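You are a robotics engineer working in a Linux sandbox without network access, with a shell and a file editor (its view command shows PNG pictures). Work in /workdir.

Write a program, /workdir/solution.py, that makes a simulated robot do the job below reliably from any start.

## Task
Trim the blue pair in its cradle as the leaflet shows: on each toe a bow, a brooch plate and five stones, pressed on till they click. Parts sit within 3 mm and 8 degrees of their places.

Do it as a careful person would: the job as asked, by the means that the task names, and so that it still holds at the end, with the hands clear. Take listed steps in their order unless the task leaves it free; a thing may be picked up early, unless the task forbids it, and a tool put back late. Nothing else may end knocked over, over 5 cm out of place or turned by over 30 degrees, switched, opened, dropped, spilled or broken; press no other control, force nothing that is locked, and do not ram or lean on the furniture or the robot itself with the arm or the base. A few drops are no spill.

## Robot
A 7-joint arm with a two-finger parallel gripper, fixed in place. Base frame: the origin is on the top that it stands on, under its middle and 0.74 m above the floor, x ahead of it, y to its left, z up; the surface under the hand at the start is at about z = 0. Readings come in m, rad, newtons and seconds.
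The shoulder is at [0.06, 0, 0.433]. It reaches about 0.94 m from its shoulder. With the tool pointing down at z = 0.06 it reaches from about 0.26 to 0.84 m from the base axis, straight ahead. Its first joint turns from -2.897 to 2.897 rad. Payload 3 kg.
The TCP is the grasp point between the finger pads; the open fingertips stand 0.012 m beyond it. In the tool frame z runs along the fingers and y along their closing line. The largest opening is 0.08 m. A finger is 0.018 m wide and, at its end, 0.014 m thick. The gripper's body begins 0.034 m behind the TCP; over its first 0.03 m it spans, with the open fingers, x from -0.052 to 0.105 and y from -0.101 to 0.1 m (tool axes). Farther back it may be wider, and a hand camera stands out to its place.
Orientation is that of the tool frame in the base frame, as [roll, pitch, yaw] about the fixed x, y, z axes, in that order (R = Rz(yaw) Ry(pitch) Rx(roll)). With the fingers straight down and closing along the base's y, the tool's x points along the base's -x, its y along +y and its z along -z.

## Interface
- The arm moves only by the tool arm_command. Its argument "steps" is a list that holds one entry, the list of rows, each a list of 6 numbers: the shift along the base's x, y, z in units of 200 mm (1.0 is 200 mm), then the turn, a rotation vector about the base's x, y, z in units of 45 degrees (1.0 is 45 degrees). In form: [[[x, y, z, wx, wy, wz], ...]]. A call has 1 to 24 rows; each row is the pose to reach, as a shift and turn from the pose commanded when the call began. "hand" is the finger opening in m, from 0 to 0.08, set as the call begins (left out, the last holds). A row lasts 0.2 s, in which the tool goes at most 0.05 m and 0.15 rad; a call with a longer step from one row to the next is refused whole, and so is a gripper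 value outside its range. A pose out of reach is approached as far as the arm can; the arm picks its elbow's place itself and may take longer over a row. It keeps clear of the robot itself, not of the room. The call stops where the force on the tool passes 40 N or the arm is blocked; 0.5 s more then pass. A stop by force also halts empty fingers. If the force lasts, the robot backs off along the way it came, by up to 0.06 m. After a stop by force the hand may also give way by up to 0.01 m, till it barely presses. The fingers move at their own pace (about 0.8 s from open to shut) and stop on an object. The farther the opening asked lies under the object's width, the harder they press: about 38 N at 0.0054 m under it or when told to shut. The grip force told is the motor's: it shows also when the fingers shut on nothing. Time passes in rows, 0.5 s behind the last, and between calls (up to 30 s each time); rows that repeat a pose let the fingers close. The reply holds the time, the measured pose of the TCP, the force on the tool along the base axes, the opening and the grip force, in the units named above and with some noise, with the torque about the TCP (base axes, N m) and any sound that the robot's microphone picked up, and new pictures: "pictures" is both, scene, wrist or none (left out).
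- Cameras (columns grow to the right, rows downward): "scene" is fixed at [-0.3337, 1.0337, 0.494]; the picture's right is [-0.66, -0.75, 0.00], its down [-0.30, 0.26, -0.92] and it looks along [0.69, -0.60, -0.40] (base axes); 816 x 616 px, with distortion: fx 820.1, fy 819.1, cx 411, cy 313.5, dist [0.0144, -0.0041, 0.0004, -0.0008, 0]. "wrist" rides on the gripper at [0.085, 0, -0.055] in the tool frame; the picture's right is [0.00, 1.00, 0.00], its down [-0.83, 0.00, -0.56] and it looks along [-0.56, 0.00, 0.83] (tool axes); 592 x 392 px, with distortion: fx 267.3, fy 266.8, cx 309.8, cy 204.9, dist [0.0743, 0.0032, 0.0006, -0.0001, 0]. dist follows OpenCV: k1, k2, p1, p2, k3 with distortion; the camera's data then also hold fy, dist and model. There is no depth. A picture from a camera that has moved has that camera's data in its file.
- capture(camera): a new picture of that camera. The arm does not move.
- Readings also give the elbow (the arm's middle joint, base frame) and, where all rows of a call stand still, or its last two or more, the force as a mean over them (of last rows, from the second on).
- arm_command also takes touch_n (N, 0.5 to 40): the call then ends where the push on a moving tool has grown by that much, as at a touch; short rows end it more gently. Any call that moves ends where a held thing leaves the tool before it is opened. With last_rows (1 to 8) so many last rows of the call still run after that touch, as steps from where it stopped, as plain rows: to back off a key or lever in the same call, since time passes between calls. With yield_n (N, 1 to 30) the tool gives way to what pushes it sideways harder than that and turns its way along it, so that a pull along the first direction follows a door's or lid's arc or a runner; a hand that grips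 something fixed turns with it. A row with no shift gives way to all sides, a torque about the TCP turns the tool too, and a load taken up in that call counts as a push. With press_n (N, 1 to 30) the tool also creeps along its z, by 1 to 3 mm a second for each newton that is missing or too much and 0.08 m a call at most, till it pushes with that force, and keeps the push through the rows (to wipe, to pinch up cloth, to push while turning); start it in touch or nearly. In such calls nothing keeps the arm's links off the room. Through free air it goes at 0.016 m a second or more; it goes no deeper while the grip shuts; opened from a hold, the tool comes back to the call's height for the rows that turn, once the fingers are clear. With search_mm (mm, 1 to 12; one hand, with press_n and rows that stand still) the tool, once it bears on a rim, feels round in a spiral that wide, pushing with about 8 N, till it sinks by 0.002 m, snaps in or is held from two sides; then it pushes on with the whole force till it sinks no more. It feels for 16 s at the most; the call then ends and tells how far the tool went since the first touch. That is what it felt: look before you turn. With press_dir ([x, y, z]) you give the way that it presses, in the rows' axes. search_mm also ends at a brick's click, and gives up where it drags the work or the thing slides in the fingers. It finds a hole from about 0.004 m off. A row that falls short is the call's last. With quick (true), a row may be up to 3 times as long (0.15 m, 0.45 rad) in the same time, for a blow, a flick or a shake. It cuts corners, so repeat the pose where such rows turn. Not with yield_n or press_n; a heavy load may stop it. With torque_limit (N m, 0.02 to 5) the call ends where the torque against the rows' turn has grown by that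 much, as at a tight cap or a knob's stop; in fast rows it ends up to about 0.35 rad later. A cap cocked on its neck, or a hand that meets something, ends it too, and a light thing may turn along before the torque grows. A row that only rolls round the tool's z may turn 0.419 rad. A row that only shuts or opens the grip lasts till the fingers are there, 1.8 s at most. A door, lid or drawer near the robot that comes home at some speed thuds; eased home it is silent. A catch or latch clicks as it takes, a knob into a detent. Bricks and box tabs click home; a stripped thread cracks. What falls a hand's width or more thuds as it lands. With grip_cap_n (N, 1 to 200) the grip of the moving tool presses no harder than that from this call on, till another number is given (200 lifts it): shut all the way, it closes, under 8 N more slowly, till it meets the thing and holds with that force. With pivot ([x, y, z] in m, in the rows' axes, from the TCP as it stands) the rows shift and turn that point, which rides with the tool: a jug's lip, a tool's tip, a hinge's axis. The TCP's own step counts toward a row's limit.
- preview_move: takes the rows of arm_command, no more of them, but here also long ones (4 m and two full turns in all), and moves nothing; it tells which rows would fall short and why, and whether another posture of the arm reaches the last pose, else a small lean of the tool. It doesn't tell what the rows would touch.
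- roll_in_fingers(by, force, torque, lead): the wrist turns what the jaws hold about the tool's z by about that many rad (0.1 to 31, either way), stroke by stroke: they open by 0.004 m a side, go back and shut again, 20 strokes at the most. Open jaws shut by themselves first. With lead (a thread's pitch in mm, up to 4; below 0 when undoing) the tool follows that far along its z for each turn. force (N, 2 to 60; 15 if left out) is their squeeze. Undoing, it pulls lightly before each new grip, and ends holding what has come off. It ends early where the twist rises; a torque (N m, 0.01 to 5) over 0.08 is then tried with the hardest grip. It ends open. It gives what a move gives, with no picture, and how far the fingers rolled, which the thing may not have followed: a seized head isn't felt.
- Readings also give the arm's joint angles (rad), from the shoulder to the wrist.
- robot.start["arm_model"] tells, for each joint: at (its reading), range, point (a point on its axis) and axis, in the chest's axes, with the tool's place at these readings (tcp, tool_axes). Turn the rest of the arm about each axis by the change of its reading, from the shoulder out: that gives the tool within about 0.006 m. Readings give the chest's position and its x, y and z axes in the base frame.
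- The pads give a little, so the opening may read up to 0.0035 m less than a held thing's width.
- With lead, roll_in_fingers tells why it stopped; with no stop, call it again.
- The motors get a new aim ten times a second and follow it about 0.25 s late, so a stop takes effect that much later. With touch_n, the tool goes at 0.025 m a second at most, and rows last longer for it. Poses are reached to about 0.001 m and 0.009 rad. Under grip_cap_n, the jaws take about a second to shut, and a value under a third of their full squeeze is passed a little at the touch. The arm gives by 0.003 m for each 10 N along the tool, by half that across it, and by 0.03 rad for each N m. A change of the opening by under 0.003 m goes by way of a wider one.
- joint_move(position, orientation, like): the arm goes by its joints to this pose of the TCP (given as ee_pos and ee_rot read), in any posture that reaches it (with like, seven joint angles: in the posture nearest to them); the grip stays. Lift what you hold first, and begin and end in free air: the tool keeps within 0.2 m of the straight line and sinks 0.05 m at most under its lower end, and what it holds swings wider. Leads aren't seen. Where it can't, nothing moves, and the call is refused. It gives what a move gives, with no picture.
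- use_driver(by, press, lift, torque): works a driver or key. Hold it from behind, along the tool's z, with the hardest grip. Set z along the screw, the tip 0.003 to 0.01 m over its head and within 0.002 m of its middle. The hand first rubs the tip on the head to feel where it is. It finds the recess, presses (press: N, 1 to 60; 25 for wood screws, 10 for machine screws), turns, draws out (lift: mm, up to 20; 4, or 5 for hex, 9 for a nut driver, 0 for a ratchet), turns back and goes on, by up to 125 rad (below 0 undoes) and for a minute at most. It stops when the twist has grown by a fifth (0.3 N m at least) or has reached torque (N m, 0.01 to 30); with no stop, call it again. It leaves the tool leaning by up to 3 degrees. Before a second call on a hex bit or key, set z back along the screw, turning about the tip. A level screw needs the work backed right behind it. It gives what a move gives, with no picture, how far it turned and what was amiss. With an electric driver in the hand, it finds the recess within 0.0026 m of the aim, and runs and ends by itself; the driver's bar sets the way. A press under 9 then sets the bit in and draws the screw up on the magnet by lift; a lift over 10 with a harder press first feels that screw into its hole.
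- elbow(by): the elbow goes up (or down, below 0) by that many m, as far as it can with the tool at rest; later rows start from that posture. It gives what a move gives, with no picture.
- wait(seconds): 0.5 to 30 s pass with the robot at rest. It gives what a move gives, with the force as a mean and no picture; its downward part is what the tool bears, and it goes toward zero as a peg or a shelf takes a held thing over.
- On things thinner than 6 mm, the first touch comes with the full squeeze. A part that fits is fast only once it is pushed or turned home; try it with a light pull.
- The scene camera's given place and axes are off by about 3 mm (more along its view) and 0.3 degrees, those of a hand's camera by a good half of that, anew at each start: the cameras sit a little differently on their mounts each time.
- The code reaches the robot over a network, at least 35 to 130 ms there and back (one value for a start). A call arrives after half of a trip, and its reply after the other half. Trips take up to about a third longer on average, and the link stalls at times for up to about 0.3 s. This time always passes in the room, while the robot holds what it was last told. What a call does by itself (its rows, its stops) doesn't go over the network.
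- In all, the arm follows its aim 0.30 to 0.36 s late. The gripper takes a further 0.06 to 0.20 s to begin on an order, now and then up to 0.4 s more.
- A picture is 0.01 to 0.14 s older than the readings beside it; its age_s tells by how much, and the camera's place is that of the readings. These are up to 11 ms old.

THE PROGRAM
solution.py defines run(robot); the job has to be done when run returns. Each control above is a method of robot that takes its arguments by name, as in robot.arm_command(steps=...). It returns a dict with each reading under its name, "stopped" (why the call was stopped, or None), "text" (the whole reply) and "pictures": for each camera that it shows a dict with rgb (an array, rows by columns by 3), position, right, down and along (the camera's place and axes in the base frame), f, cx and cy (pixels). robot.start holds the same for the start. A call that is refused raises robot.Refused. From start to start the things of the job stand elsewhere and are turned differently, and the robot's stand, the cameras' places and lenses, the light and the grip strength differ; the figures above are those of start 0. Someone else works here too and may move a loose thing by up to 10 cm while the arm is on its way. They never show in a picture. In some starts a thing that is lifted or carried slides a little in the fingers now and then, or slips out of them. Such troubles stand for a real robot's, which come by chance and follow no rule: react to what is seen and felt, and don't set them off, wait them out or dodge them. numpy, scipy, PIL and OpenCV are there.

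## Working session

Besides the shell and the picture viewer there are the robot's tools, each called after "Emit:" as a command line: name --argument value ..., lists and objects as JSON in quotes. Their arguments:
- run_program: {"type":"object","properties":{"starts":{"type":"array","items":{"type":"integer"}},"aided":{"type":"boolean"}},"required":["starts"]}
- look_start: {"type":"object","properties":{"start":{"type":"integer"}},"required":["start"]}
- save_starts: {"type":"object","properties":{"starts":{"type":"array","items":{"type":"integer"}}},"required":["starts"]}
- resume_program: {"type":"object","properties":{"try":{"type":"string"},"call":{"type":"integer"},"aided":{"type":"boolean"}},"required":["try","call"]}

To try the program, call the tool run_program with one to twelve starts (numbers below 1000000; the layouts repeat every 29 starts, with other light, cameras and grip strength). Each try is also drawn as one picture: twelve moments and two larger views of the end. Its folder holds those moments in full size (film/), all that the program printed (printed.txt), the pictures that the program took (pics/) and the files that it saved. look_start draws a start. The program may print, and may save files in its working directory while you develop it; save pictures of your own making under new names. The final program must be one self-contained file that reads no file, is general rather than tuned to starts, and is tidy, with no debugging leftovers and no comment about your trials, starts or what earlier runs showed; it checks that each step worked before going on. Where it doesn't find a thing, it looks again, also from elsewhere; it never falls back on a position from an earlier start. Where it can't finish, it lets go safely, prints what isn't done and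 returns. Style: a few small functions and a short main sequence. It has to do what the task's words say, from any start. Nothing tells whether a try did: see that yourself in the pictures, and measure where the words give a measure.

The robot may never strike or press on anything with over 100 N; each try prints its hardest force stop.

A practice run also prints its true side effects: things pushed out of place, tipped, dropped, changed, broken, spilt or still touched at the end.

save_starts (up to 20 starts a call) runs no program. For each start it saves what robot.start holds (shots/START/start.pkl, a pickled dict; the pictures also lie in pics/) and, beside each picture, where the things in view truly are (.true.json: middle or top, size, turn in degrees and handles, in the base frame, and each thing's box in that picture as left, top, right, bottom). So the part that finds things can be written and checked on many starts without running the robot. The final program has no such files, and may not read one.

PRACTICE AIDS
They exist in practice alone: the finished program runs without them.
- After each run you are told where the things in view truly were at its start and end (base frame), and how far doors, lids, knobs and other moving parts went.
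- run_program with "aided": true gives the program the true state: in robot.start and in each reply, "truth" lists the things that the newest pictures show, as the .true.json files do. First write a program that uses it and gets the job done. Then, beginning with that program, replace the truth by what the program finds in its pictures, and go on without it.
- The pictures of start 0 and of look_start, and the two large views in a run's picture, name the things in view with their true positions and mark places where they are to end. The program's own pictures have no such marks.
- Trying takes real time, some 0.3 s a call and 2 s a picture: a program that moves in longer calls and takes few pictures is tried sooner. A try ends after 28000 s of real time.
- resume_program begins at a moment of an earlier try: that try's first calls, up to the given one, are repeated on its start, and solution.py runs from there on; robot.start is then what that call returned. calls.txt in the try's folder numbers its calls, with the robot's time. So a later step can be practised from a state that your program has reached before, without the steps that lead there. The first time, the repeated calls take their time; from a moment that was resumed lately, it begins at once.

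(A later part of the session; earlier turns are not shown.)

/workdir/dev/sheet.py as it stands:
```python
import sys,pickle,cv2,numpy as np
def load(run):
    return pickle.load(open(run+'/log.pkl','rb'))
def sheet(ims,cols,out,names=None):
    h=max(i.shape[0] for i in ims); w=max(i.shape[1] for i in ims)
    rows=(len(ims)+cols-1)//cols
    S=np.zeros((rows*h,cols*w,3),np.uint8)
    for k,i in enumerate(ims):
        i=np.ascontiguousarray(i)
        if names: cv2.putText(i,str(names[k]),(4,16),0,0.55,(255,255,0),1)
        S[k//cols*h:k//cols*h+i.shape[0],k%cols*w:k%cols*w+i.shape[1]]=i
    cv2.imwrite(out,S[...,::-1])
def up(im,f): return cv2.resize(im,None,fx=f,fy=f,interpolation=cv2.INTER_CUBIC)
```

```bash
cd /workdir; cat src/e_bench.py src/f_find.py
```

```text
# ---------------------------------------------------------------- moving about the bench

ROOM = Kind('table and robot stand', MAT.shape,
            [box((-2000, 2000), (-2000, 2000), (-50, 0)), box((-210, 155), (-125, 220), (0, 102)),
             pillar(*SHOULDER[:2], 105, (0, 540))])
HEARSAY = 0.36              # score of a thing that is not in sight where it last was
MARGINS = np.array([0, 4, 8, 14, 24, 34])   # room that a way may keep from the things
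STRIDE = 18.5               # between the poses at which a way is checked; a row takes two


class Bench:
    """The arm, the things known to be on the table, and collision-free moves among them."""

    def __init__(self, robot):
        self.arm = Arm(robot)
        self.things = [Thing(ROOM, pose())]
        self.barren = []    # points that have yielded nothing, or nothing more

    def loose(self, *kinds):
        return [thing for thing in self.things if thing.kind in kinds and thing.parent is None]

    def forget(self, things):
        self.things = [thing for thing in self.things if thing not in things]

    def floor(self, point, trimmings=False):
        """Height of the surface on which something would lie at a point."""
        tops, fixed = [0.0], [thing for thing in self.things if isinstance(thing.parent, Thing)]
        for thing in self.loose(MAT, RACK, CRADLE) + fixed * trimmings:
            boxes = thing.kind.solid
            under = gaps(boxes, apply(inv(thing.place), point))[0] < 0
            tops += list(thing.place[2, 3] + (boxes[:, 2] + boxes[:, 5])[under])
        return round(max(tops), 1)

    @contextmanager
    def expecting(self, things):
        """Reckon for a while with things that are not there yet."""
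        self.things += things
        try:
            yield
        finally:
            self.forget(things)

    def obstacles(self, ignored=()):
        return [thing for thing in self.things
                if thing not in ignored and thing.parent is not self.arm and thing.score > HEARSAY]

    def gauge(self, ignored=(), most=5.0):
        """A function that tells how far points keep from the obstacles: in all, and sideways."""
        solids = [(inv(thing.place), thing.kind.solid) for thing in self.obstacles(ignored)]
        bounds = [apply(thing.place, thing.kind.corners) for thing in self.obstacles(ignored)]
        lows = np.array([corners.min((0, 1)) for corners in bounds]) - 2 * most
        highs = np.array([corners.max((0, 1)) for corners in bounds]) + 2 * most

        def clearance(points):
            least, sideways = most, most
            for k in np.flatnonzero(((points.max(0) > lows) & (points.min(0) < highs)).all(1)):
                near = points[points[:, 2] < highs[k, 2]]
                near = near[((near > lows[k]) & (near < highs[k])).all(1)]
                if len(near):
                    plan, height = gaps(solids[k][1], apply(solids[k][0], near))
                    least = np.maximum(plan, height).min(initial=least)
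                    sideways = plan[height < 0.3].min(initial=sideways)
            return least, sideways
        return clearance

    def sight_room(self, point, view, ignored=()):
        """How far the line from a point towards a camera keeps from the obstacles."""
        ray = view.eye[:3, 3] - point
        return self.gauge(ignored)(point + np.outer(np.arange(0, 250, 4), ray / norm(ray)))[0]

    def relief(self):
        """A function that tells how far points must rise to keep each margin from the obstacles."""
        def cells(points):
            return np.rint(points[:, :2] / 2 + 600).astype(np.int32)

        tops = np.zeros((1200, 1200), np.float32)
        blocks = [corners for thing in self.obstacles()
                  for corners in apply(thing.place, thing.kind.corners)]
        for corners in sorted(blocks, key=lambda corners: corners[:, 2].max()):
            cv2.fillConvexPoly(tops, cv2.convexHull(cells(corners)), corners[:, 2].max())
        maps = np.dstack([cv2.dilate(tops, np.ones((m + 1, m + 1))) + int(m) for m in MARGINS])

        def rises(points):
            column, row = np.clip(cells(points), 0, 1199).T
            return np.maximum((maps[row, column] - points[:, 2:]).max(0), 0)
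        return rises

    def moving_points(self, opening=None, loaded=True):
        """The hand and its load, in the hand's frame."""
        load = self.arm.load_parts() if loaded else ()
        return np.vstack([BODY, *fingers(opening or self.arm.width), *load])

    def courses(self, goal):
        """Corners of the ways to a pose: direct, wide of the base and, with a load, round the toes."""
        start, end = self.arm.polar(self.arm.aim), self.arm.polar(goal)
        detours = [[]]
        if apart(self.arm.aim, goal) > 60 or abs(end[3] - start[3]) > 30:
            detours += [[((start[0] + end[0]) / 2, 450)]] * (int(min(start[1], end[1])) < 400)
            for cradle in self.loose(CRADLE) if self.arm.load else ():
                side = apply(inv(cradle.place), goal[:3, 3])[1]
                front, left, right = (polar(cradle.place @ pose(-165, y))[:2]
                                      for y in (side, -160, 160))
                detours += [[front], [left], [right], [left, front], [right, front]]
        for detour in detours:
            plan = np.array([start[:2], *detour, end[:2]])
            way = np.cumsum(np.r_[0, norm(np.diff(plan, axis=0) * (7, 1), axis=1) + 1])
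            corners = start + np.outer(way / way[-1], end - start)
            corners[:, :2] = plan
            if self.arm.load:
                corners[:, 2] = min(start[2], end[2])
            yield corners

    def route(self, goal, opening=None):
        """Rows that lead to a pose with room to spare; a load is kept low."""
        arm, rises = self.arm, self.relief()
        points = self.moving_points(max(opening or 0, arm.width))
        start, end = arm.polar(arm.aim), arm.polar(goal)

        def headroom(values, margin):
            lifts = rises(apply(from_polar(*values), points))
            shortage = np.maximum(margin - MARGINS, 0) + np.maximum(lifts - 280, 0)
            k = np.argmin(shortage + lifts / 40)
            return shortage[k], values[2] + min(lifts[k], 280)

        least, best = np.inf, None
        for corners in self.courses(goal):
            line = spaced(corners, STRIDE)
            inward = np.minimum(np.arange(len(line)), np.arange(len(line))[::-1])
            margins = np.minimum(4 + 5 * inward, 24 if arm.load else 34)
            for _ in range(2):
                shortage, line[:, 2] = np.array(list(map(headroom, line, margins))).T
            line[[0, -1], 2] = np.maximum(line[[0, -1], 2], (start[2], end[2]))
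            height = ndimage.maximum_filter1d(line[:, 2], 3)
            line[:, 2] = np.minimum(np.maximum.accumulate(height),
                                    np.maximum.accumulate(height[::-1])[::-1])
            cost = (1 + shortage + np.maximum(0, 320 - line[:, 1]) / 25
                    + (line[:, 2] / (80 if arm.load else 400)) ** 2).sum()
            if cost < least:
                least, best = cost, line
        up, down = spaced([start, best[0]], 2 * STRIDE), spaced([best[-1], end], 2 * STRIDE)
        across = spaced([*best[:-1:2], best[-1]], 2.2 * STRIDE)
        climbs, sinks = best[0, 2] > start[2] + 1, best[-1, 2] > end[2] + 1
        rows = [*up[1:]] * int(climbs) + [*across[int(not climbs):]] + [*down] * int(sinks)
        return [from_polar(*values) for values in rows]

    def withdraw(self):
        """Back away upwards into an easy posture."""
        arm = self.arm
        arm.follow(self.route(from_polar(polar(arm.aim)[0], 450, 330, 45, 0, 0)))
        if arm.place[2, 3] > 200:
            arm.reset_posture()

    def go(self, goal, opening=None, picture=False):
        path = self.route(goal, opening)
        if not self.arm.can_follow(path):
            self.withdraw()
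            path = self.route(goal, opening)
        self.arm.travel(path, opening, picture)

    def ranked(self, options, least, ample, ignored=(), loaded=False):
        """Those (cost, hand pose, opening) that are in reach and free, the best first.

        The hand must keep the least clearance, and should keep an ample one sideways.
        """
        clearance, queue = self.gauge(ignored, ample), []
        points = cache(lambda opening: self.moving_points(opening, loaded))
        for number, (cost, hand, _) in enumerate(options):
            if not overreach(hand):
                heappush(queue, (cost + self.arm.effort(hand), number, False))
        while queue:
            cost, number, checked = heappop(queue)
            _, hand, opening = options[number]
            if checked:
                yield cost, hand, opening
                continue
            room, sideways = clearance(apply(hand, points(opening)))
            if room >= least:
                heappush(queue, (cost + 12 * (1 - sideways / ample) ** 2, number, True))

    def choose(self, ranked, purpose):
        """The first of some ranked options that the arm can really take: hand pose and opening."""
        for _, hand, opening in islice(ranked, 12):
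            _, radius, _, twist, _, _ = self.arm.polar(hand)
            plain = tilt(hand) < 3 and radius > 350 and EASY_TWIST[0] < twist < EASY_TWIST[1]
            if plain or self.arm.can_follow(self.route(hand)):
                return hand, opening
        raise Setback(f'the hand finds no room to {purpose}')

    def look(self, point, height, slant, yaw=None, lean=0, sides=(0,)):
        """The wrist's view of a point from a height above it, a slant off the vertical."""
        options, opening = [], None if self.arm.load else 80
        for turn, tip, extra, side in product(range(0, 360, 15), (0, 12, -12, 25),
                                              (1, 1.25, 1.6, 2.2), sides):
            eye = np.array([-height * np.tan(np.radians(slant)), side, height])
            hand = (pose(*point, (yaw or 0) + turn, tip) @ pose(*extra * eye, pitch=lean)
                    @ pose(*-self.arm.mount[:3, 3]))
            astray = 0 if yaw is None else abs(wrapped(turn)) / 15
            options.append((astray + abs(tip) / 8 + 10 * (extra - 1), hand, opening))
        hand, _ = self.choose(self.ranked(options, 8, 15, loaded=True), 'look')
        self.go(hand, opening, picture=True)
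        return self.arm.view()


# ---------------------------------------------------------------- finding things

CLOSE = 100                 # height from which small parts are looked at
ALOFT = 55                  # what lies higher than this lies on a shoe
WORK_AREA = (400, 620)      # about the middle of the mat
STATIONS = list(product((-230, 70), (-340, 0, 340)))


def matches(views, kind, about, reach, least, yaws=None):
    """Where the views show a kind of thing, as (score, pose, view), the best first."""
    step, yaws = max(kind.step, 3), kind.yaws if yaws is None else yaws
    found = [(score, place, view) for view in views
             for score, place in scan(view, kind.shape, about, reach, step, yaws, least)]
    return sorted(found, key=lambda match: -match[0])


def find(views, kind, about, reach, yaws=None):
    """The pose of the one large thing of a kind."""
    for _, place, _ in matches(views, kind, about, reach, 0.2, yaws)[:3]:
        place, quality = fit(kind.shape, place, views, (10, 10, 0, 2), 2 * kind.step)
        if quality > 0.4:
            return place
    raise Setback(f'the {kind.name} is not in view')


def find_mat(views, about):
    place = find(views, MAT, about, (450, 450))
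    return place if place[:2, 0] @ place[:2, 3] > 0 else place @ pose(yaw=180)


def overviews(bench, mat):
    return [bench.look(mat[:3, 3], 600, 5, heading(mat), lean) for lean in (30, 14)]


def note_lead(bench, kind, score, place, view):
    """Note a match as a loose thing, unless something known holds that spot or hides it."""
    point, size = place[:3, 3], kind.solid[0, 2] + kind.solid[0, 5]
    ray = (view.eye[:3, 3] - point) / (view.eye[2, 3] - point[2])
    floor = bench.floor(point)
    middle = point + ray * (floor + 0.7 * size * (kind in STONES) - point[2])
    if bench.sight_room(np.r_[middle[:2], floor + 5], view) > 3.5:
        doubt = sum(norm(spot[:2] - middle[:2]) < 15 for spot in bench.barren)
        doubt += kind in STONES and floor > MAT_TOP
        bench.things.append(Thing(kind, pose(*middle[:2], floor, heading(place)), None,
                                  score * 0.3 ** doubt))


def take_stock(bench, views):
    """Replace what is known of the loose things by what some wide views show."""
    for thing in bench.loose(MAT, LEAFLET):
        thing.seen_at(fit(thing.kind.shape, thing.place, views, (3, 3, 0, 0.3), 8)[0])
    mat, cradle = bench.loose(MAT)[0].place, bench.loose(CRADLE)[0]
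    place = find(views, CRADLE, raised(mat, MAT_TOP), WORK_AREA)
    if np.abs(place - cradle.place).max() > 6 or abs(angles(inv(place) @ cradle.place)[0]) > 2:
        cradle.seen_at(place)
    earlier = [thing for thing in bench.loose(BOW, PLATE, *STONES) if thing.score >= HEARSAY]
    bench.forget(bench.loose(RACK, *SHOES, BOW, PLATE, *STONES))
    for kinds, level, most in ((SHOES, 9, 1), ([RACK], 9, 1), ([BOW], 18, 2), ([PLATE], 18, 2)):
        found = [(kind, *match) for kind in kinds
                 for match in matches(views, kind, raised(mat, level), WORK_AREA, 0.4)]
        for kind, *match in sorted(found, key=lambda match: -match[1]):
            known = sum(thing.kind is kind for thing in bench.things)
            if known < most + sum(thing.score < 0.3 for thing in bench.loose(kind)):
                note_lead(bench, kind, *match)
    for kind, colour, weight in ((GREEN_STONE, GREEN, 1), (PINK_STONE, PINK, 1),
                                 (PINK_STONE, GOLD, 0.4)):
        found = [(weight * score, place, view) for view in views
                 for score, place in spots(view, colour, raised(mat, 18), WORK_AREA, 0.25 / weight)]
        for match in sorted(found, key=lambda match: -match[0]):
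            note_lead(bench, kind, *match)
    for thing in earlier:
        if all(norm(thing.middle - seen.middle) > 20 or seen.score < HEARSAY
               for seen in bench.loose(thing.kind)):
            bench.things.append(Thing(thing.kind, thing.place, None, HEARSAY))


def survey(bench, closely=False):
    mat = bench.loose(MAT)[0].place
    if closely:
        views = [bench.look(apply(mat, (x, y, MAT_TOP)), 330, 15, lean=12) for x, y in STATIONS]
    else:
        views = overviews(bench, mat)
    take_stock(bench, views)


def calibrate(bench):
    """Find how the wrist camera really sits, by looking at the cradle from three sides."""
    arm, cradle = bench.arm, bench.loose(CRADLE)[0]
    views = [bench.look(cradle.middle, 190, 30, polar(cradle.place)[0] + twist)
             for twist in (-70, 45, 160)]
    place = cradle.place
    for reach in (7, 2):
        place, quality = fit(CRADLE.shape, place, views, (5, 5, 0.5, 2), reach,
                             mount_slack=(3, 3, 3, 0.3, 0.3, 0.3))
    if quality < 0.45:
        raise Setback('the cradle was not seen clearly')
    cradle.seen_at(place)
    arm.mount = inv(arm.place) @ views[-1].eye


def explore(bench, attempt):
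    """Find the mat, the leaflet, the cradle and the parts."""
    azimuth = polar(bench.arm.start)[0] + (0, 40, -40)[attempt % 3]
    ahead = pose(*SHOULDER[:2], yaw=azimuth) @ pose(380)
    mat = find_mat([bench.look(ahead[:3, 3], 650, 3, azimuth, 26)], ahead)
    views = overviews(bench, mat)
    mat = find_mat(views, mat)
    leaflet = find(views[1:], LEAFLET, mat @ pose(200), (40, 400), yaws=[0])
    cradle = find(views, CRADLE, raised(mat, MAT_TOP), WORK_AREA)
    bench.things[1:] = [Thing(MAT, mat), Thing(LEAFLET, leaflet), Thing(CRADLE, cradle)]
    take_stock(bench, views)
    calibrate(bench)
    survey(bench)


def sightings(bench, view, kinds, point, reach):
    """The loose small parts that a close view shows about a point, the clearest first."""
    def levels(centre, spread):
        return {bench.floor(centre + (x, y, 0), trimmings)
                for x, y in product((-spread, 0, spread), repeat=2)
                for trimmings in {False, bool(point[2] > ALOFT)}}

    found = []
    for kind, level in product(kinds, levels(point, reach / 2) | levels(point, 5)):
        for shape, yaws, rest in [(kind.shape, kind.yaws, pose()), *kind.fallen]:
            for score, place in scan(view, shape, pose(*point[:2], level), (reach, reach),
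                                     kind.step / 1.5, yaws, 0.5, close=True)[:4]:
                place, quality = fit(shape, place, [view], (2, 2, 0, 8), 2.5)
                if (score + quality > (1.55 if level > ALOFT else 1.15)
                        and level in levels(place[:3, 3], 4)):
                    found.append(Thing(kind, place @ rest, None, score + quality))
    distinct = [thing for thing in bench.things if thing.kind in kinds and thing.parent]
    for thing in sorted(found, key=lambda thing: -thing.score):
        if (bench.sight_room(thing.middle + (0, 0, 5), view, bench.loose(*kinds)) > -3 and
                all(norm(thing.middle - seen.middle) > 1.8 * thing.kind.radius for seen in distinct)):
            distinct.append(thing)
    return [thing for thing in distinct if thing.parent is None]


def examine_small(bench, lead):
    """Put what a close look shows in the place of a lead and of its neighbours."""
    kinds, point = STONES if lead.kind in STONES else [lead.kind], lead.middle
    view = bench.look(point, CLOSE, 20)
    for thing in bench.loose(MAT, RACK):
        thing.seen_at(fit(thing.kind.shape, thing.place, [view], (1.5, 1.5, 0, 0.2), 4)[0])
    found = sightings(bench, view, kinds, point, 40)
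    bench.forget([thing for thing in bench.loose(*kinds) if norm(thing.middle - point) < 33
                  or any(norm(thing.middle - seen.middle) < 18 for seen in found)])
    bench.things += found
    return [thing for thing in found if norm(thing.middle - point) < 25]


def check_host(bench, host, views):
    """Measure where the cradle, or a part on it, is."""
    shapes = [moved(thing.kind.shape, thing.local) for thing in bench.things
              if thing.parent is host and thing.kind in STONES]
    slack = (2, 2, 0, 1 if host.kind in (CRADLE, *SHOES) else 4)
    place, quality = fit(np.vstack([host.kind.shape, *shapes]), host.place, views, slack, 4)
    if quality < 0.3:
        raise Setback(f'the {host.kind.name} is not where it was')
    if host.kind is not CRADLE or apart(place, host.place) > 1.5:
        host.seen_at(place)


def inspect(bench, host):
    if host.kind is CRADLE:
        view = bench.look(host.middle, 220, 20)
    else:
        view = bench.look(np.r_[host.place[:2, 3], bench.floor(host.place[:3, 3], True) - 10],
                          CLOSE, 18)
    check_host(bench, host, [view])


def shoe_views(bench, place):
    return [bench.look(apply(place, (55, 0, 45)), 150, slant, heading(place)) for slant in (22, 38)]


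def fit_shoe(views, kind, place):
    found = matches(views, kind, place, (25, 25), 0.4, yaws=range(-16, 17, 2))
    place = fit(kind.shape, found[0][1] if found else place, views, (4, 4, 4, 3, 3, 2), 6)[0]
    return fit(kind.shape, place, views, (2, 2, 2, 2, 2, 2))


def examine_shoe(bench, lead):
    """Put what a close look shows in the place of a lead: which shoe it is and how it stands."""
    views = shoe_views(bench, lead.place)
    fits = {kind: fit_shoe(views, kind, lead.place) for kind in SHOES}
    kind = max(SHOES, key=lambda kind: fits[kind][1] + 0.05 * (kind is lead.kind))
    place, quality = fits[kind]
    if quality < 0.5:
        return []
    for other in bench.loose(kind):
        other.kind = lead.kind
    floors = {bench.floor(apply(place, (x, y, 0))) for x, y in ((0, -25), (0, 25), (158, 0))}
    level = fit(kind.shape, pose(*place[:2, 3], max(floors), heading(place)), views, (3, 3, 0, 2), 5)
    lead.kind, lead.local = kind, level[0] if len(floors) == 1 and level[1] > quality - 0.15 else place
    return [lead]


def locate(bench, kind):
    """A loose part of a kind, as a close look has just shown it."""
    def promise(thing):
        if thing.kind is not kind:
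            return 0.5 * thing.score * (thing.score < 0.7)
        return min(thing.score, 0.7) + (thing.place[2, 3] > ALOFT)

    for _ in range(5):
        leads = bench.loose(*STONES) if kind in STONES else bench.loose(kind)
        lead = max(leads, default=None,
                   key=lambda thing: promise(thing) - abs(polar(thing.place)[1] - 480) / 2000)
        if lead is None or promise(lead) == 0:
            break
        found = examine_shoe(bench, lead) if kind in SHOES else examine_small(bench, lead)
        for thing in found:
            if thing.kind is kind:
                return thing
        if not found:
            bench.barren.append(lead.place[:3, 3])
            bench.forget([lead])
            if lead.score > 0.5:
                break
    raise Setback(f'no {kind.name} was found')
```

```bash
cd /workdir; cat src/g_handle.py src/h_main.py; cat dev/log.py dev/b.sh dev/o.sh
```

```text
# ---------------------------------------------------------------- handling parts

LEANS = (0, 8, -8, 15, -15, 22, -22, 32, 45)
NUDGES = ((0, 0), (0.3, 1.1), (0.3, -1.1), (1.5, 0), (-1.5, 0), (0, 2.2), (0, -2.2), (0.3, 0))


def grip_at(tips, lean):
    """The hand's pose with its fingertips at a pose, leaning about their closing line."""
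    hand = pose(pitch=lean)
    contact, lowest = apply(hand, [(np.clip(lean / 4, -9, 9), 0, -TIP), (9 * np.sign(lean), 0, -TIP)])
    return tips @ pose(-contact[0], 0, -lowest[2]) @ hand


def seat_options(bench, kind, grip, site, width, least=-1.0):
    """The ways to bring a part to its site with the hand at a given pose on the part."""
    hands = [site @ turn @ grip for turn in kind.turns]
    options = [(0, hand, min(width + 5, 80)) for hand in hands if tilt(hand) < 35]
    return bench.ranked(options, least, ample=4)


def uprighting_lean(held):
    """The hand's lean in which what it holds stands most upright."""
    return min(range(-22, 46), key=lambda lean: tilt(pose(pitch=lean) @ held))


def pick_options(bench, part, site=None):
    """Grips on a part; those that cannot seat it at the site without a new grip cost more."""
    kind, place, options = part.kind, part.place, []
    upright, holds, turns = bool(tilt(place) < 20), list(kind.holds), kind.turns
    if kind in STONES:
        holds = holds * upright + [(1, pose(x, 0, 1.8), holds[0][2]) for x in (0, 3, -3)]
    if not upright:
        lowest = apply(place, skin(kind.solid, 3))[:, 2].min()
        place = pose(*part.middle[:2], lowest, np.degrees(np.arctan2(place[1, 2], place[0, 2])))
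        turns = [pose(), pose(yaw=180)] if tilt(part.place) < 135 else turns
    for (cost, tips, width), lean in product(holds, LEANS[:1] if kind in SHOES else LEANS):
        grip = grip_at(tips, lean)
        onward = 0
        if upright and site is not None:
            onward = next(seat_options(bench, kind, grip, site, width, 0.3), [20])[0]
        for turn, (slack, haste) in product(turns, ((15, 0), (7, 2))):
            hand = place @ turn @ grip
            if not upright:
                held = inv(hand) @ part.place
                onward = tilt(pose(pitch=uprighting_lean(held)) @ held) / 2
            options.append((cost + haste + abs(lean) / 5 + onward, hand, min(width + slack, 80)))
    return options


def let_go(bench):
    """Open the fingers, and leave what they held where it is."""
    arm = bench.arm
    arm.ease()
    arm.grip(min(80, arm.width + 10))
    arm.load.hand_to(None)
    arm.load = None


def see_load(arm, reach):
    """How the held part sits in the hand's frame by the latest picture."""
    part = arm.load
    seeming = part.place @ arm.load_bias
    grip = inv(seeming) @ arm.place
    pivot = pose(*grip[:3, 3], heading(grip))
    slack = (0.6, 1, 3) if part.kind in STONES else (3, 1, 3, 1, 4, 0.5)
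    place, quality = fit(moved(part.kind.shape, inv(pivot)), seeming @ pivot,
                         [arm.view(blanked=False)], slack, reach)
    if quality < 0.3:
        raise Setback(f'the {part.kind.name} is not between the fingers as it should be')
    return inv(arm.place) @ place @ inv(pivot) @ inv(arm.load_bias)


def check_load(arm):
    """Follow the held part if it has slid since it was gripped; tells whether it has."""
    part = arm.load
    local = see_load(arm, 5)
    points = part.kind.shape[:, :3]
    slid = norm(apply(local, points) - apply(part.local, points), axis=1).mean()
    if slid > 0.7 + part.kind.radius / 80:
        part.local = local
    return part.local is local


def pick(bench, part, site=None):
    arm = bench.arm
    ranked = bench.ranked(pick_options(bench, part, site), least=0.3, ample=5, ignored=[part])
    hand, opening = bench.choose(ranked, f'grip the {part.kind.name}')
    hover = raised(hand, 12 + 0.25 * part.kind.radius + 8 * (part.kind is GREEN_STONE))
    bench.go(hover, opening)
    arm.home_in(hover)
    if not arm.feel_to(hand, 4, stride=4):
        arm.ease()
        if arm.place[2, 3] > hand[2, 3] + 2:
            raise Setback(f'the fingers met something above the {part.kind.name}')
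    arm.grip(0, picture=True)
    if not 4 < opening - arm.width < 19.5:
        arm.grip(opening)
        raise Setback(f'the fingers did not close on the {part.kind.name}')
    miss = inv(arm.place) @ hand
    part.local = pose(miss[0, 3], 0, miss[2, 3], pitch=angles(miss)[1]) @ inv(hand) @ part.place
    part.parent, arm.load, arm.load_bias = arm, part, pose()
    if tilt(part.place) < 20:
        arm.load_bias = inv(part.local) @ see_load(arm, 4)
    arm.rise(25)


def set_down(bench):
    """Stand what the hand holds on a free spot of the mat, as upright as it can."""
    arm, part, mat = bench.arm, bench.arm.load, bench.loose(MAT)[0].place
    points, middle = bench.moving_points(), apply(inv(arm.place), part.middle)
    lean, options = uprighting_lean(part.local), []
    for yaw in range(0, 360, 30):
        hand = pose(yaw=yaw, pitch=lean)
        hand[:3, 3] = *-apply(hand, middle)[:2], MAT_TOP + 3 - apply(hand, points)[:, 2].min()
        reach = np.abs(apply(hand, np.vstack(arm.load_parts()))[:, :2]).max(0) + 25
        for spot in plan_grid(mat, (190, 486) - reach, 35).reshape(-1, 3):
            there = pose(*spot, heading(mat)) @ hand
            cost = abs(polar(there)[1] - 470) / 40 + apart(there, arm.place) / 200
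            options.append((cost, there, arm.width + 10))
    hand, _ = bench.choose(bench.ranked(options, 1.5, 30, loaded=True), 'set a part down')
    bench.go(raised(hand, 12))
    arm.feel_to(raised(hand, -8), 2)
    let_go(bench)
    arm.rise(40)
    yaw = heading(part.place) if tilt(part.place) < 45 else 0
    part.local = pose(*part.place[:2, 3], MAT_TOP, yaw)


def lodge(arm, kind, hand):
    """Lower a shoe between its pegs and into its socket, feeling about if it bears beside them."""
    for nudge in NUDGES:
        if any(nudge):
            arm.rise(hand[2, 3] + kind.travel + 3 - arm.aim[2, 3])
            arm.travel([raised(hand @ pose(*nudge), kind.travel + 3)])
        arm.feel_to(raised(hand @ pose(*nudge), -5), 2)
        if arm.place[2, 3] < hand[2, 3] + 3:
            return
    raise Setback(f'the {kind.name} did not go into the cradle')


def press_on(arm, kind, hand):
    """Go down onto post or pin, feel round for it if the part bears beside it, and push."""
    def proud():
        return arm.place[2, 3] - hand[2, 3]

    def home():
        return arm.clicked if kind in STONES else proud() < 1.5

    arm.clicked = False
    arm.feel_to(raised(hand, -6), 2.5)
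    if not home():
        arm.press(5)
    if not home() and proud() > kind.travel - 2.5:
        arm.press(kind.push, search_mm=3)
    if not home():
        arm.press(kind.push)
    if not home() or proud() > 3:
        raise Setback(f'the {kind.name} did not go home')


def seat(bench, site):
    """Bring the held part to its site, press it home and let go."""
    arm, kind = bench.arm, bench.arm.load.kind
    for _ in range(3):
        ranked = seat_options(bench, kind, inv(arm.load.local), site, arm.width)
        hand, _ = bench.choose(ranked, f'seat the {kind.name}')
        hover = raised(hand, kind.travel + 6)
        bench.go(hover, picture=True)
        if not check_load(arm):
            break
    arm.home_in(hover)
    (lodge if kind in SHOES else press_on)(arm, kind, hand)
    let_go(bench)
# ---------------------------------------------------------------- the job

ATTEMPTS = 9


@dataclass(eq=False)
class Step:
    name: str
    kind: Kind
    host: object = None     # the step whose part this one's goes on
    slot: np.ndarray = None
    part: Thing = None


def leaflet_steps(cradle):
    """Shoes, bows, brooch plates, pink stones, centre stones."""
    shoes = [Step(kind.name, kind, cradle, pose(-57.5, y, 18))
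             for kind, y in zip(SHOES, (-55.8, 55.8))]
    bows = [Step(f'bow on the {shoe.name}', BOW, shoe, pose(z=45)) for shoe in shoes]
    plates = [Step(f'brooch plate on the {bow.host.name}', PLATE, bow, pose(z=6)) for bow in bows]
    stones = [Step(f'{kind.name} on the {plate.host.host.name}', kind, plate, pose(x, y, 3))
              for kind, places in ((PINK_STONE, PINS), (GREEN_STONE, [(0, 0)]))
              for plate in plates for x, y in places]
    return shoes + bows + plates + stones


def hemmed_in(bench, stone, shoes):
    """Whether shoes in the cradle would leave the hand a much worse way to a stone, or none."""
    def best_cost():
        return next(bench.ranked(options, 0.3, 8, ignored=bench.loose(*STONES)), [np.inf])[0]

    options = pick_options(bench, stone)
    cost = best_cost()
    with bench.expecting(shoes):
        return best_cost() > cost + 6


def make_room(bench, shoes, attempt):
    """Before the shoes go in, move the stones that these would hem in."""
    with bench.expecting(shoes):
        if bench.arm.load:
            set_down(bench)
    if attempt:
        survey(bench)
    for lead in bench.loose(*STONES):
        if (lead in bench.things and lead.score > 0.25 and apart(lead.place, shoes[0].parent.place) < 270
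                and hemmed_in(bench, lead, shoes)):
            for stone in examine_small(bench, lead)[:1]:
                pick(bench, stone)
                with bench.expecting(shoes):
                    set_down(bench)


def fetch(bench, kind, site):
    """End with a part of a kind in a grip that can seat it."""
    arm = bench.arm
    for _ in range(4):
        if arm.load is None:
            part = locate(bench, kind)
            bench.barren += [part.middle] * (kind in STONES)
            pick(bench, part, site)
        if next(seat_options(bench, kind, inv(arm.load.local), site, arm.width), None):
            return
        set_down(bench)
    raise Setback(f'the {kind.name} could not be gripped upright')


def misplacement(kind, site, place):
    """Distance and turn of a pose from a site, in shares of what is put up with."""
    turned = min(norm(turn_between(site @ turn, place)) for turn in kind.turns)
    most = (3.2, 2.3) if kind in SHOES else (2.8, 30 if kind in STONES else 7)
    return max(norm(site[:3, 3] - place[:3, 3]) / most[0], turned / most[1])


def verify_shoe(bench, shoe, cradle, slot):
    """The pose of a shoe that was let go of, if it stands in its place."""
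    bench.arm.rise(90)
    views = shoe_views(bench, shoe.place)
    place, quality = fit_shoe(views, shoe.kind, shoe.place)
    check_host(bench, cradle, views)
    site = cradle.place @ slot
    if quality > 0.4 and misplacement(shoe.kind, site, place) < 1:
        return fit(shoe.kind.shape, site, views, (3, 3, 0, 2), 4)[0]
    return None


def verify_trimming(bench, part, host, slot):
    """The pose of a trimming that was let go of, if a first or second look shows it in its place."""
    kind = part.kind
    turn = min(kind.turns, key=lambda turn: norm(turn_between(host.place @ slot @ turn, part.place)))
    bench.arm.rise(50, picture=True)
    for again in (False, True):
        view = bench.look(part.middle, CLOSE, 15) if again else bench.arm.view()
        if again:
            with suppress(Setback):
                check_host(bench, host, [view])
        site = host.place @ slot @ turn
        place, quality = fit(kind.shape, site, [view], (2, 2, 0, 5), 4)
        if quality > 0.4 and misplacement(kind, site, place) < 1:
            return site if kind in STONES else place
    return None


def do_step(bench, step, attempt):
    arm, host = bench.arm, step.host.part
    if arm.load and (attempt % 2 == 0 or step.kind in SHOES):
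        set_down(bench)
    if attempt and not arm.load:
        survey(bench, closely=attempt % 3 == 0)
    inspect(bench, host)
    fetch(bench, step.kind, host.place @ step.slot)
    part = arm.load
    seat(bench, host.place @ step.slot)
    place = (verify_shoe if step.kind in SHOES else verify_trimming)(bench, part, host, step.slot)
    if place is None:
        raise Setback(f'the {step.kind.name} does not sit in its place')
    part.parent = host
    part.seen_at(place)
    step.part = part


def recover(bench):
    """Get clear of whatever the hand has met, and note a part that it has lost."""
    arm = bench.arm
    arm.ease()
    if arm.lost_load:
        part, arm.load = arm.load, None
        part.hand_to(None)
        part.local[2, 3] = bench.floor(part.middle, trimmings=True)
    arm.follow(straight(arm.aim, raised(arm.aim, 25), 8))
    if not arm.load:
        bench.withdraw()


def retire(bench, attempt):
    if bench.arm.load:
        set_down(bench)
    bench.withdraw()


def persist(bench, action, *arguments):
    """Try something until it works; tells whether it has."""
    troubles = Setback, bench.arm.robot.Refused
    for attempt in range(ATTEMPTS):
        try:
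            action(bench, *arguments, attempt)
            return True
        except troubles as trouble:
            print(f'Setback: {trouble}')
        with suppress(*troubles):
            recover(bench)
    return False


def run(robot):
    bench, cradle = Bench(robot), Step('cradle', CRADLE)
    steps = leaflet_steps(cradle)
    if persist(bench, explore):
        cradle.part = bench.loose(CRADLE)[0]
        persist(bench, make_room, [Thing(step.kind, step.slot, cradle.part) for step in steps[:2]])
        for step in steps:
            if not persist(bench, do_step, step):
                break
    persist(bench, retire)
    undone = [step.name for step in steps if step.part is None]
    print('Not done: ' + ', '.join(undone) if undone else 'Both shoes are trimmed.')




# ---- dev logging
import warnings as _w; _w.simplefilter('ignore')
import pickle as _pk, sys as _sys, time as _time, functools as _ft
_out = None; _tap = None
def _say(*a):
    _out.write(f"[{len(_tap.log)-1} {_tap.log[-1][2].get('t', 0):.0f}] " + ' '.join(str(x) for x in a) + '\n'); _out.flush()
def _six(p): return np.round(np.r_[p[:3, 3], angles(p)], 1).tolist()
class _Tap:
    def __init__(s, robot):
        s._r = robot; s.start = robot.start; s.Refused = robot.Refused; s.log = [('start', {}, s._slim(robot.start))]; s.n = 0
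    @staticmethod
    def _slim(r):
        r = dict(r); P = r.get('pictures') or {}
        r['pictures'] = {k: dict(p, rgb=cv2.imencode('.png', p['rgb'])[1]) for k, p in P.items()}
        if 'truth' in r: r['text'] = '\n'.join(l for l in r['text'].split('\n') if not l.startswith('truth'))
        return r
    def __getattr__(s, name):
        def call(**kw):
            r = getattr(s._r, name)(**kw); s.log.append((name, kw, s._slim(r)))
            if name == 'arm_command':
                x = [l[:110] for l in r['text'].split('\n') if l.startswith(('heard', 'the tool went', 'out of reach'))]
                if r['stopped'] or x or 'press_n' in kw: _say('    .', (r['stopped'] or '')[:70], x, 'z', round(1000 * r['ee_pos'][2], 1), 'F', r['wrist_force'], 'w', r['grip_width'])
            elif name == 'preview_move' and 'fall short' in r['text']: _say('    preview', r['text'][:100].replace('\n', ' '))
            elif name in ('joint_move', 'elbow'): _say('   ', name, s.log[-2][2].get('joint angles'), r['joint angles'])
            return r
        return call
def _trace(name, show):
    f = globals()[name]
    @_ft.wraps(f)
    def g(*a, **k):
        t = _time.process_time()
        try: r = f(*a, **k)
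        except Setback as e:
            if not getattr(e, 'said', 0): _say('SETBACK in', name, e); e.said = 1
            raise
        m = show(r, *a, **k)
        if m is not None: _say(name, m, f'({_time.process_time()-t:.0f}s)' if _time.process_time() - t > 2 else '')
        return r
    globals()[name] = g
def _things(b, *a): return '; '.join(f'{t.kind.name[:5]} {np.round(t.place[:3,3]).astype(int).tolist()} {heading(t.place):.0f} s{t.score:.2f}' for t in b.things[1:] if t.parent is None and t.score > 0.36)
_depth = [0]
_fit = fit
def fit(shape, place, views, slack, *a, **k):
    r = _fit(shape, place, views, slack, *a, **k); who = _sys._getframe(1).f_code.co_name
    _tap.log[-1][1].setdefault('fits', []).append((who, shape.astype(np.float32), place, r[0], r[1], views[-1].eye))
    if who not in ('sightings', 'examine_small'): _say('   fit', who, _six(inv(place) @ r[0]), f'q{r[1]:.2f}')
    return r
_trace('take_stock', lambda r, b, v: _things(b))
_trace('calibrate', lambda r, b: _six(b.arm.mount))
_trace('sightings', lambda r, *a: [(t.kind.name[:5], np.round(t.middle, 1).tolist(), round(tilt(t.place)), round(float(t.score), 2)) for t in r])
_trace('locate', lambda r, b, k: (k.name, _six(r.place)))
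_trace('pick', lambda r, b, p, s=None: (_six(inv(p.local)), 'w', round(b.arm.width, 1), 'polar', np.round(b.arm.polar(b.arm.place)).tolist(), 'grip', b.arm.reply['grip_force']))
_trace('check_load', lambda r, a: ('SLID', _six(inv(a.load.local))) if r else None)
for _n in ('verify_shoe', 'verify_trimming'): _trace(_n, lambda r, b, p, h, s: 'FAILED' if r is None else _six(inv(h.place) @ r))
_trace('set_down', lambda r, b: _six(b.arm.place))
_trace('seat', lambda r, b, s: (_six(s), 'hand', _six(b.arm.place), 'twist', round(b.arm.wrist)))
_trace('do_step', lambda r, b, s, a: 'DONE ' + s.name)
_trace('hemmed_in', lambda r, b, s, h: _six(s.place) if r else None); _trace('explore', lambda r, b, a: 'DONE'); _trace('recover', lambda r, b: ''); _trace('survey', lambda r, b, **k: None)
_run = run
def run(robot):
    global _out, _tap
    _out = open('out.txt', 'w'); _tap = _Tap(robot)
    globals()['print'] = lambda *a: _say('PRINT', *a) if str(a[0]).startswith('Setback') else _sys.stdout.write(' '.join(map(str, a))[:70] + '\n')
    try: _run(_tap)
    finally:
        _pk.dump(_tap.log, open('tap.pkl', 'wb')); print('cpu', round(_time.process_time()), 'calls', len(_tap.log))
cd /workdir; cat src/[a-z]_*.py "$@" > solution.py; python3 -m py_compile solution.py && python3 -m pyflakes solution.py 2>/dev/null; rm -rf __pycache__
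# usage: o.sh run start [from-call] [to-call]  - compact log
awk -v a=${3:-0} -v b=${4:-99999} '{n=substr($1,2)+0; if(n>=a&&n<=b)print}' /workdir/runs/$1_start$2/out.txt | grep -v -e 'fit find' -e 'fit take_stock' -e 'fit calibrate' -e PRINT -e '^\[[0-9 ]*\] recover' | sed -e 's/stopped in row [0-9]*: the force on the tool changed by as much as wa[a-z ]*/touch /' -e 's/, /,/g' | cut -c1-${W:-170}
```

```bash
cd /workdir; cat dev/lib.py dev/x1.py; ls runs | tr '\n' ' '
```

```text
import sys,glob,pickle,json,time
sys.path.insert(0,'/workdir/dev')
from sheet import sheet,up,load
exec(''.join(open(f).read() for f in sorted(glob.glob('/workdir/src/[a-z]_*.py'))))
np.set_printoptions(precision=1,suppress=True,linewidth=200)
def six(p): return np.r_[p[:3,3],angles(p)]
def draw(view,items,f=1,gain=1.0):
    im=np.ascontiguousarray(np.clip(up(view.rgb,f)*gain,0,255).astype(np.uint8))
    for shape,place in items:
        eye = apply(inv(place), view.eye[:3, 3])
        points = silhouette(shape, eye)
        for u in (view.project(apply(place,points))+0.5)*f-0.5:
            if abs(u).max()<5000: cv2.circle(im,(int(u[0]*16),int(u[1]*16)),16,(0,255,255),-1,cv2.LINE_AA,4)
    return im
def table_frame(i):
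    T=json.load(open(f'/workdir/shots/{i%29}/pics/000_scene.true.json'))['things']
    b=[1000*np.array(t['centre']) for t in T if 'bow' in t['name']]; p=[1000*np.array(t['centre']) for t in T if 'plate' in t['name']]
    u=p[1]-b[0]; a=45*round(np.degrees(np.arctan2(u[1],u[0]))/45); F=pose(yaw=a)
    o=inv(F)@np.r_[b[0],1]; return F@pose(0,50*round((o[1]-580)/50)),T
class Rec:
    def __init__(s,run):
        s.log=pickle.load(open(f'/workdir/runs/{run}/tap.pkl','rb')); s.start=s.full(s.log[0][2]); s.arm=Arm(s); s.truth=s.start.get('truth')
    def full(s,r):
        r=dict(r); r['pictures']={k:dict(p,rgb=cv2.imdecode(p['rgb'],1)) for k,p in r['pictures'].items()}; return r
    def view(s,k):
        r=s.full(s.log[k][2]); s.arm.note(r); v=View(r['pictures']['wrist'],s.arm.place@s.arm.mount); v.hand=s.arm.place; v.k=k; v.kw=s.log[k][1]; return v
    def tagged(s,t): return [s.view(k) for k,l in enumerate(s.log) if l[1].get('tag')==t]
    def shots(s): return [k for k,l in enumerate(s.log) if k and 'wrist' in l[2]['pictures']]
R10=['010_start%d'%i for i in (30,32,42,44,54,57,55,37)]
def truths(T):
    out=[]
    for t in T:
        c = 1000*np.array(t['centre']); z = 1000*t['foot_top_z'][0]
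        if 'cradle' in t['name']: out.append(Thing(CRADLE, pose(c[0], c[1], 9, t['yaw']+90)))
        elif 'shoe' in t['name']: out.append(Thing(LEFT_SHOE if 'left' in t['name'] else RIGHT_SHOE, pose(c[0], c[1], z, t['yaw']-90) @ pose(-56)))
        elif 'bow' in t['name']: out.append(Thing(BOW, pose(c[0], c[1], z, t['yaw']+90)))
        elif 'plate' in t['name']: out.append(Thing(PLATE, pose(c[0], c[1], z, t['yaw'])))
        else: out.append(Thing(PINK_STONE if 'pink' in t['name'] else GREEN_STONE, pose(c[0], c[1], z)))
    return out
def err(kind,P,TT):
    t=min((t for t in TT if t.kind is kind),key=lambda t:apart(t.place,P)); e=six(inv(t.place)@P); e[3]=wrapped(e[3],-kind.symmetry/2)%kind.symmetry if 0 else (e[3]+kind.symmetry/2)%kind.symmetry-kind.symmetry/2; return e
def calib(r,verbose=False):
    TT=truths(r.truth); c=[t for t in TT if t.kind is CRADLE][0]
    vs=r.tagged('cradle'); m0=r.arm.mount
    P,q=fit(CRADLE.shape,c.place@pose(2,-2,0,0.5),vs,(5,5,1,2),6,mount_slack=(3,3,3,0.3,0.3,0.3))
    P,q=fit(CRADLE.shape,P,vs,(5,5,1,2),2,mount_slack=(3,3,3,0.3,0.3,0.3))
    r.arm.mount=inv(vs[-1].hand)@vs[-1].eye
    if verbose: print('calib',six(inv(m0)@r.arm.mount).round(2).tolist(),'cradle err',err(CRADLE,P,TT).round(2).tolist(),round(q,2))
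    return TT
def crop(v,items,at,half=45,f=4,gain=1.3):
    im=draw(v,items,f,gain); u=(v.project(np.asarray(at)[None])[0]*f).astype(int)
    im=cv2.copyMakeBorder(im,*(half*f,)*4,cv2.BORDER_CONSTANT); u=np.clip(u,0,np.array(v.rgb.shape[1::-1])*f-1)
    return im[u[1]:u[1]+2*half*f,u[0]:u[0]+2*half*f]
def show(run,ks=None,f=1,cols=3,out='v/a.png',box=None,gain=1.0):
    r=Rec(run); ims=[]; names=[]
    for k in (ks if ks is not None else r.shots()):
        v=r.view(k); fits=r.log[k][1].get('fits',[])
        if fits: v.eye=fits[-1][5]
        im=draw(v,[(x[1].astype(float),x[3]) for x in fits if x[4]>0.55 or x[0]!='sightings'],f,gain)
        if box: im=im[int(box[1]*f):int(box[3]*f),int(box[0]*f):int(box[2]*f)]
        ims.append(im); names.append(k)
    sheet(ims,cols,out,names)
import sys; sys.path.insert(0,'/workdir/dev')
from lib import *
rng=np.random.default_rng(0)
def mk(i):
    st=pickle.load(open(f'/workdir/shots/{i}/start.pkl','rb'))
    class R: pass
    r=R(); r.start=st; b=Bench(r)
    F,T=table_frame(i)
    b.things+= [Thing(MAT,F@pose(345,224)@pose(yaw=0)),Thing(LEAFLET,F@pose(545,438))]+truths(T)
    return b,F
def steps(b,path):
    P=[b.arm.aim]+path
    return max(norm(p[:3,3]-q[:3,3]) for p,q in zip(P,P[1:])), max(np.radians(norm(turn_between(p,q))) for p,q in zip(P,P[1:]))
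def worst(b,path):
    c=b.gauge((),40); pts=b.moving_points(); P=[b.arm.aim]+path
    return min(c(apply(blend(p,q,s),pts))[0] for p,q in zip(P,P[1:]) for s in (0.25,0.5,0.75,1))
def put(b,h):
    b.arm.aim=b.arm.place=h; b.arm.wrist=wrapped(polar(h)[3],-135)
if __name__=='__main__':
  for i in map(int,sys.argv[1:]):
    b,F=mk(i); cr=b.loose(CRADLE)[0]; cst=Step('c',CRADLE); cst.part=cr
    out=[]
    for s in leaflet_steps(cst):
        
        if not b.loose(s.kind): continue
        part=b.loose(s.kind)[0]; site=s.host.part.place@s.slot; t=time.time()
        try:
            _,hand,op=next(b.ranked(pick_options(b,part,site),0.3,5,ignored=[part]))
        except StopIteration: print(i,s.name,'NO GRIP'); b.forget([part]); continue
        t1=time.time(); b.arm.width=80
        hover=raised(hand,12 + 0.25 * part.kind.radius + 8 * (part.kind is GREEN_STONE))
        p=b.route(hover,op); s1=steps(b,p); b.arm.width=op; w1=worst(b,p); n1=len(p)
        put(b,hand); b.arm.width=op-15 ; part.hand_to(b.arm); b.arm.load=part; put(b,raised(hand,25))
        o=next(seat_options(b,s.kind,inv(part.local),site,b.arm.width),None)
        if o is None: print(i,s.name,'NO SEAT'); break
        t2=time.time(); hv=raised(o[1],s.kind.travel+6); p=b.route(hv); t3=time.time(); s2=steps(b,p); w2=worst(b,p)
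        print(i,s.name[:14],f'opt {t1-t:.1f}s | go n{n1} {s1[0]:.0f} {s1[1]:.2f} clr {w1:.0f} | carry n{len(p)} {s2[0]:.0f} {s2[1]:.2f} clr {w2:.0f} zmax {max(h[2,3] for h in p):.0f} {t3-t2:.1f}s')
        put(b,hv); q=b.route(hv); assert len(q), 'empty'
        part.parent=s.host.part; part.local=s.slot; s.part=part; b.arm.load=None; put(b,raised(o[1],50))
003_start7 004_start7 005_start22 005_start36 005_start7 006_start22 007_start22 008_start1 008_start13 009_start7 010_start30 010_start32 010_start37 010_start42 010_start44 010_start54 010_start55 010_start57 011_start42 012_start29 012_start30 012_start36 012_start51 013_start30 015_start29 015_start30 015_start33 015_start36 016_start29 016_start30 016_start33 016_start36 017_start29 017_start30 017_start33 017_start34 017_start35 017_start36 018_start35 019_start35 020_start33 021_start30 021_start32 021_start34 021_start36 021_start42 021_start44 021_start46 021_start53 021_start54 021_start57 
```

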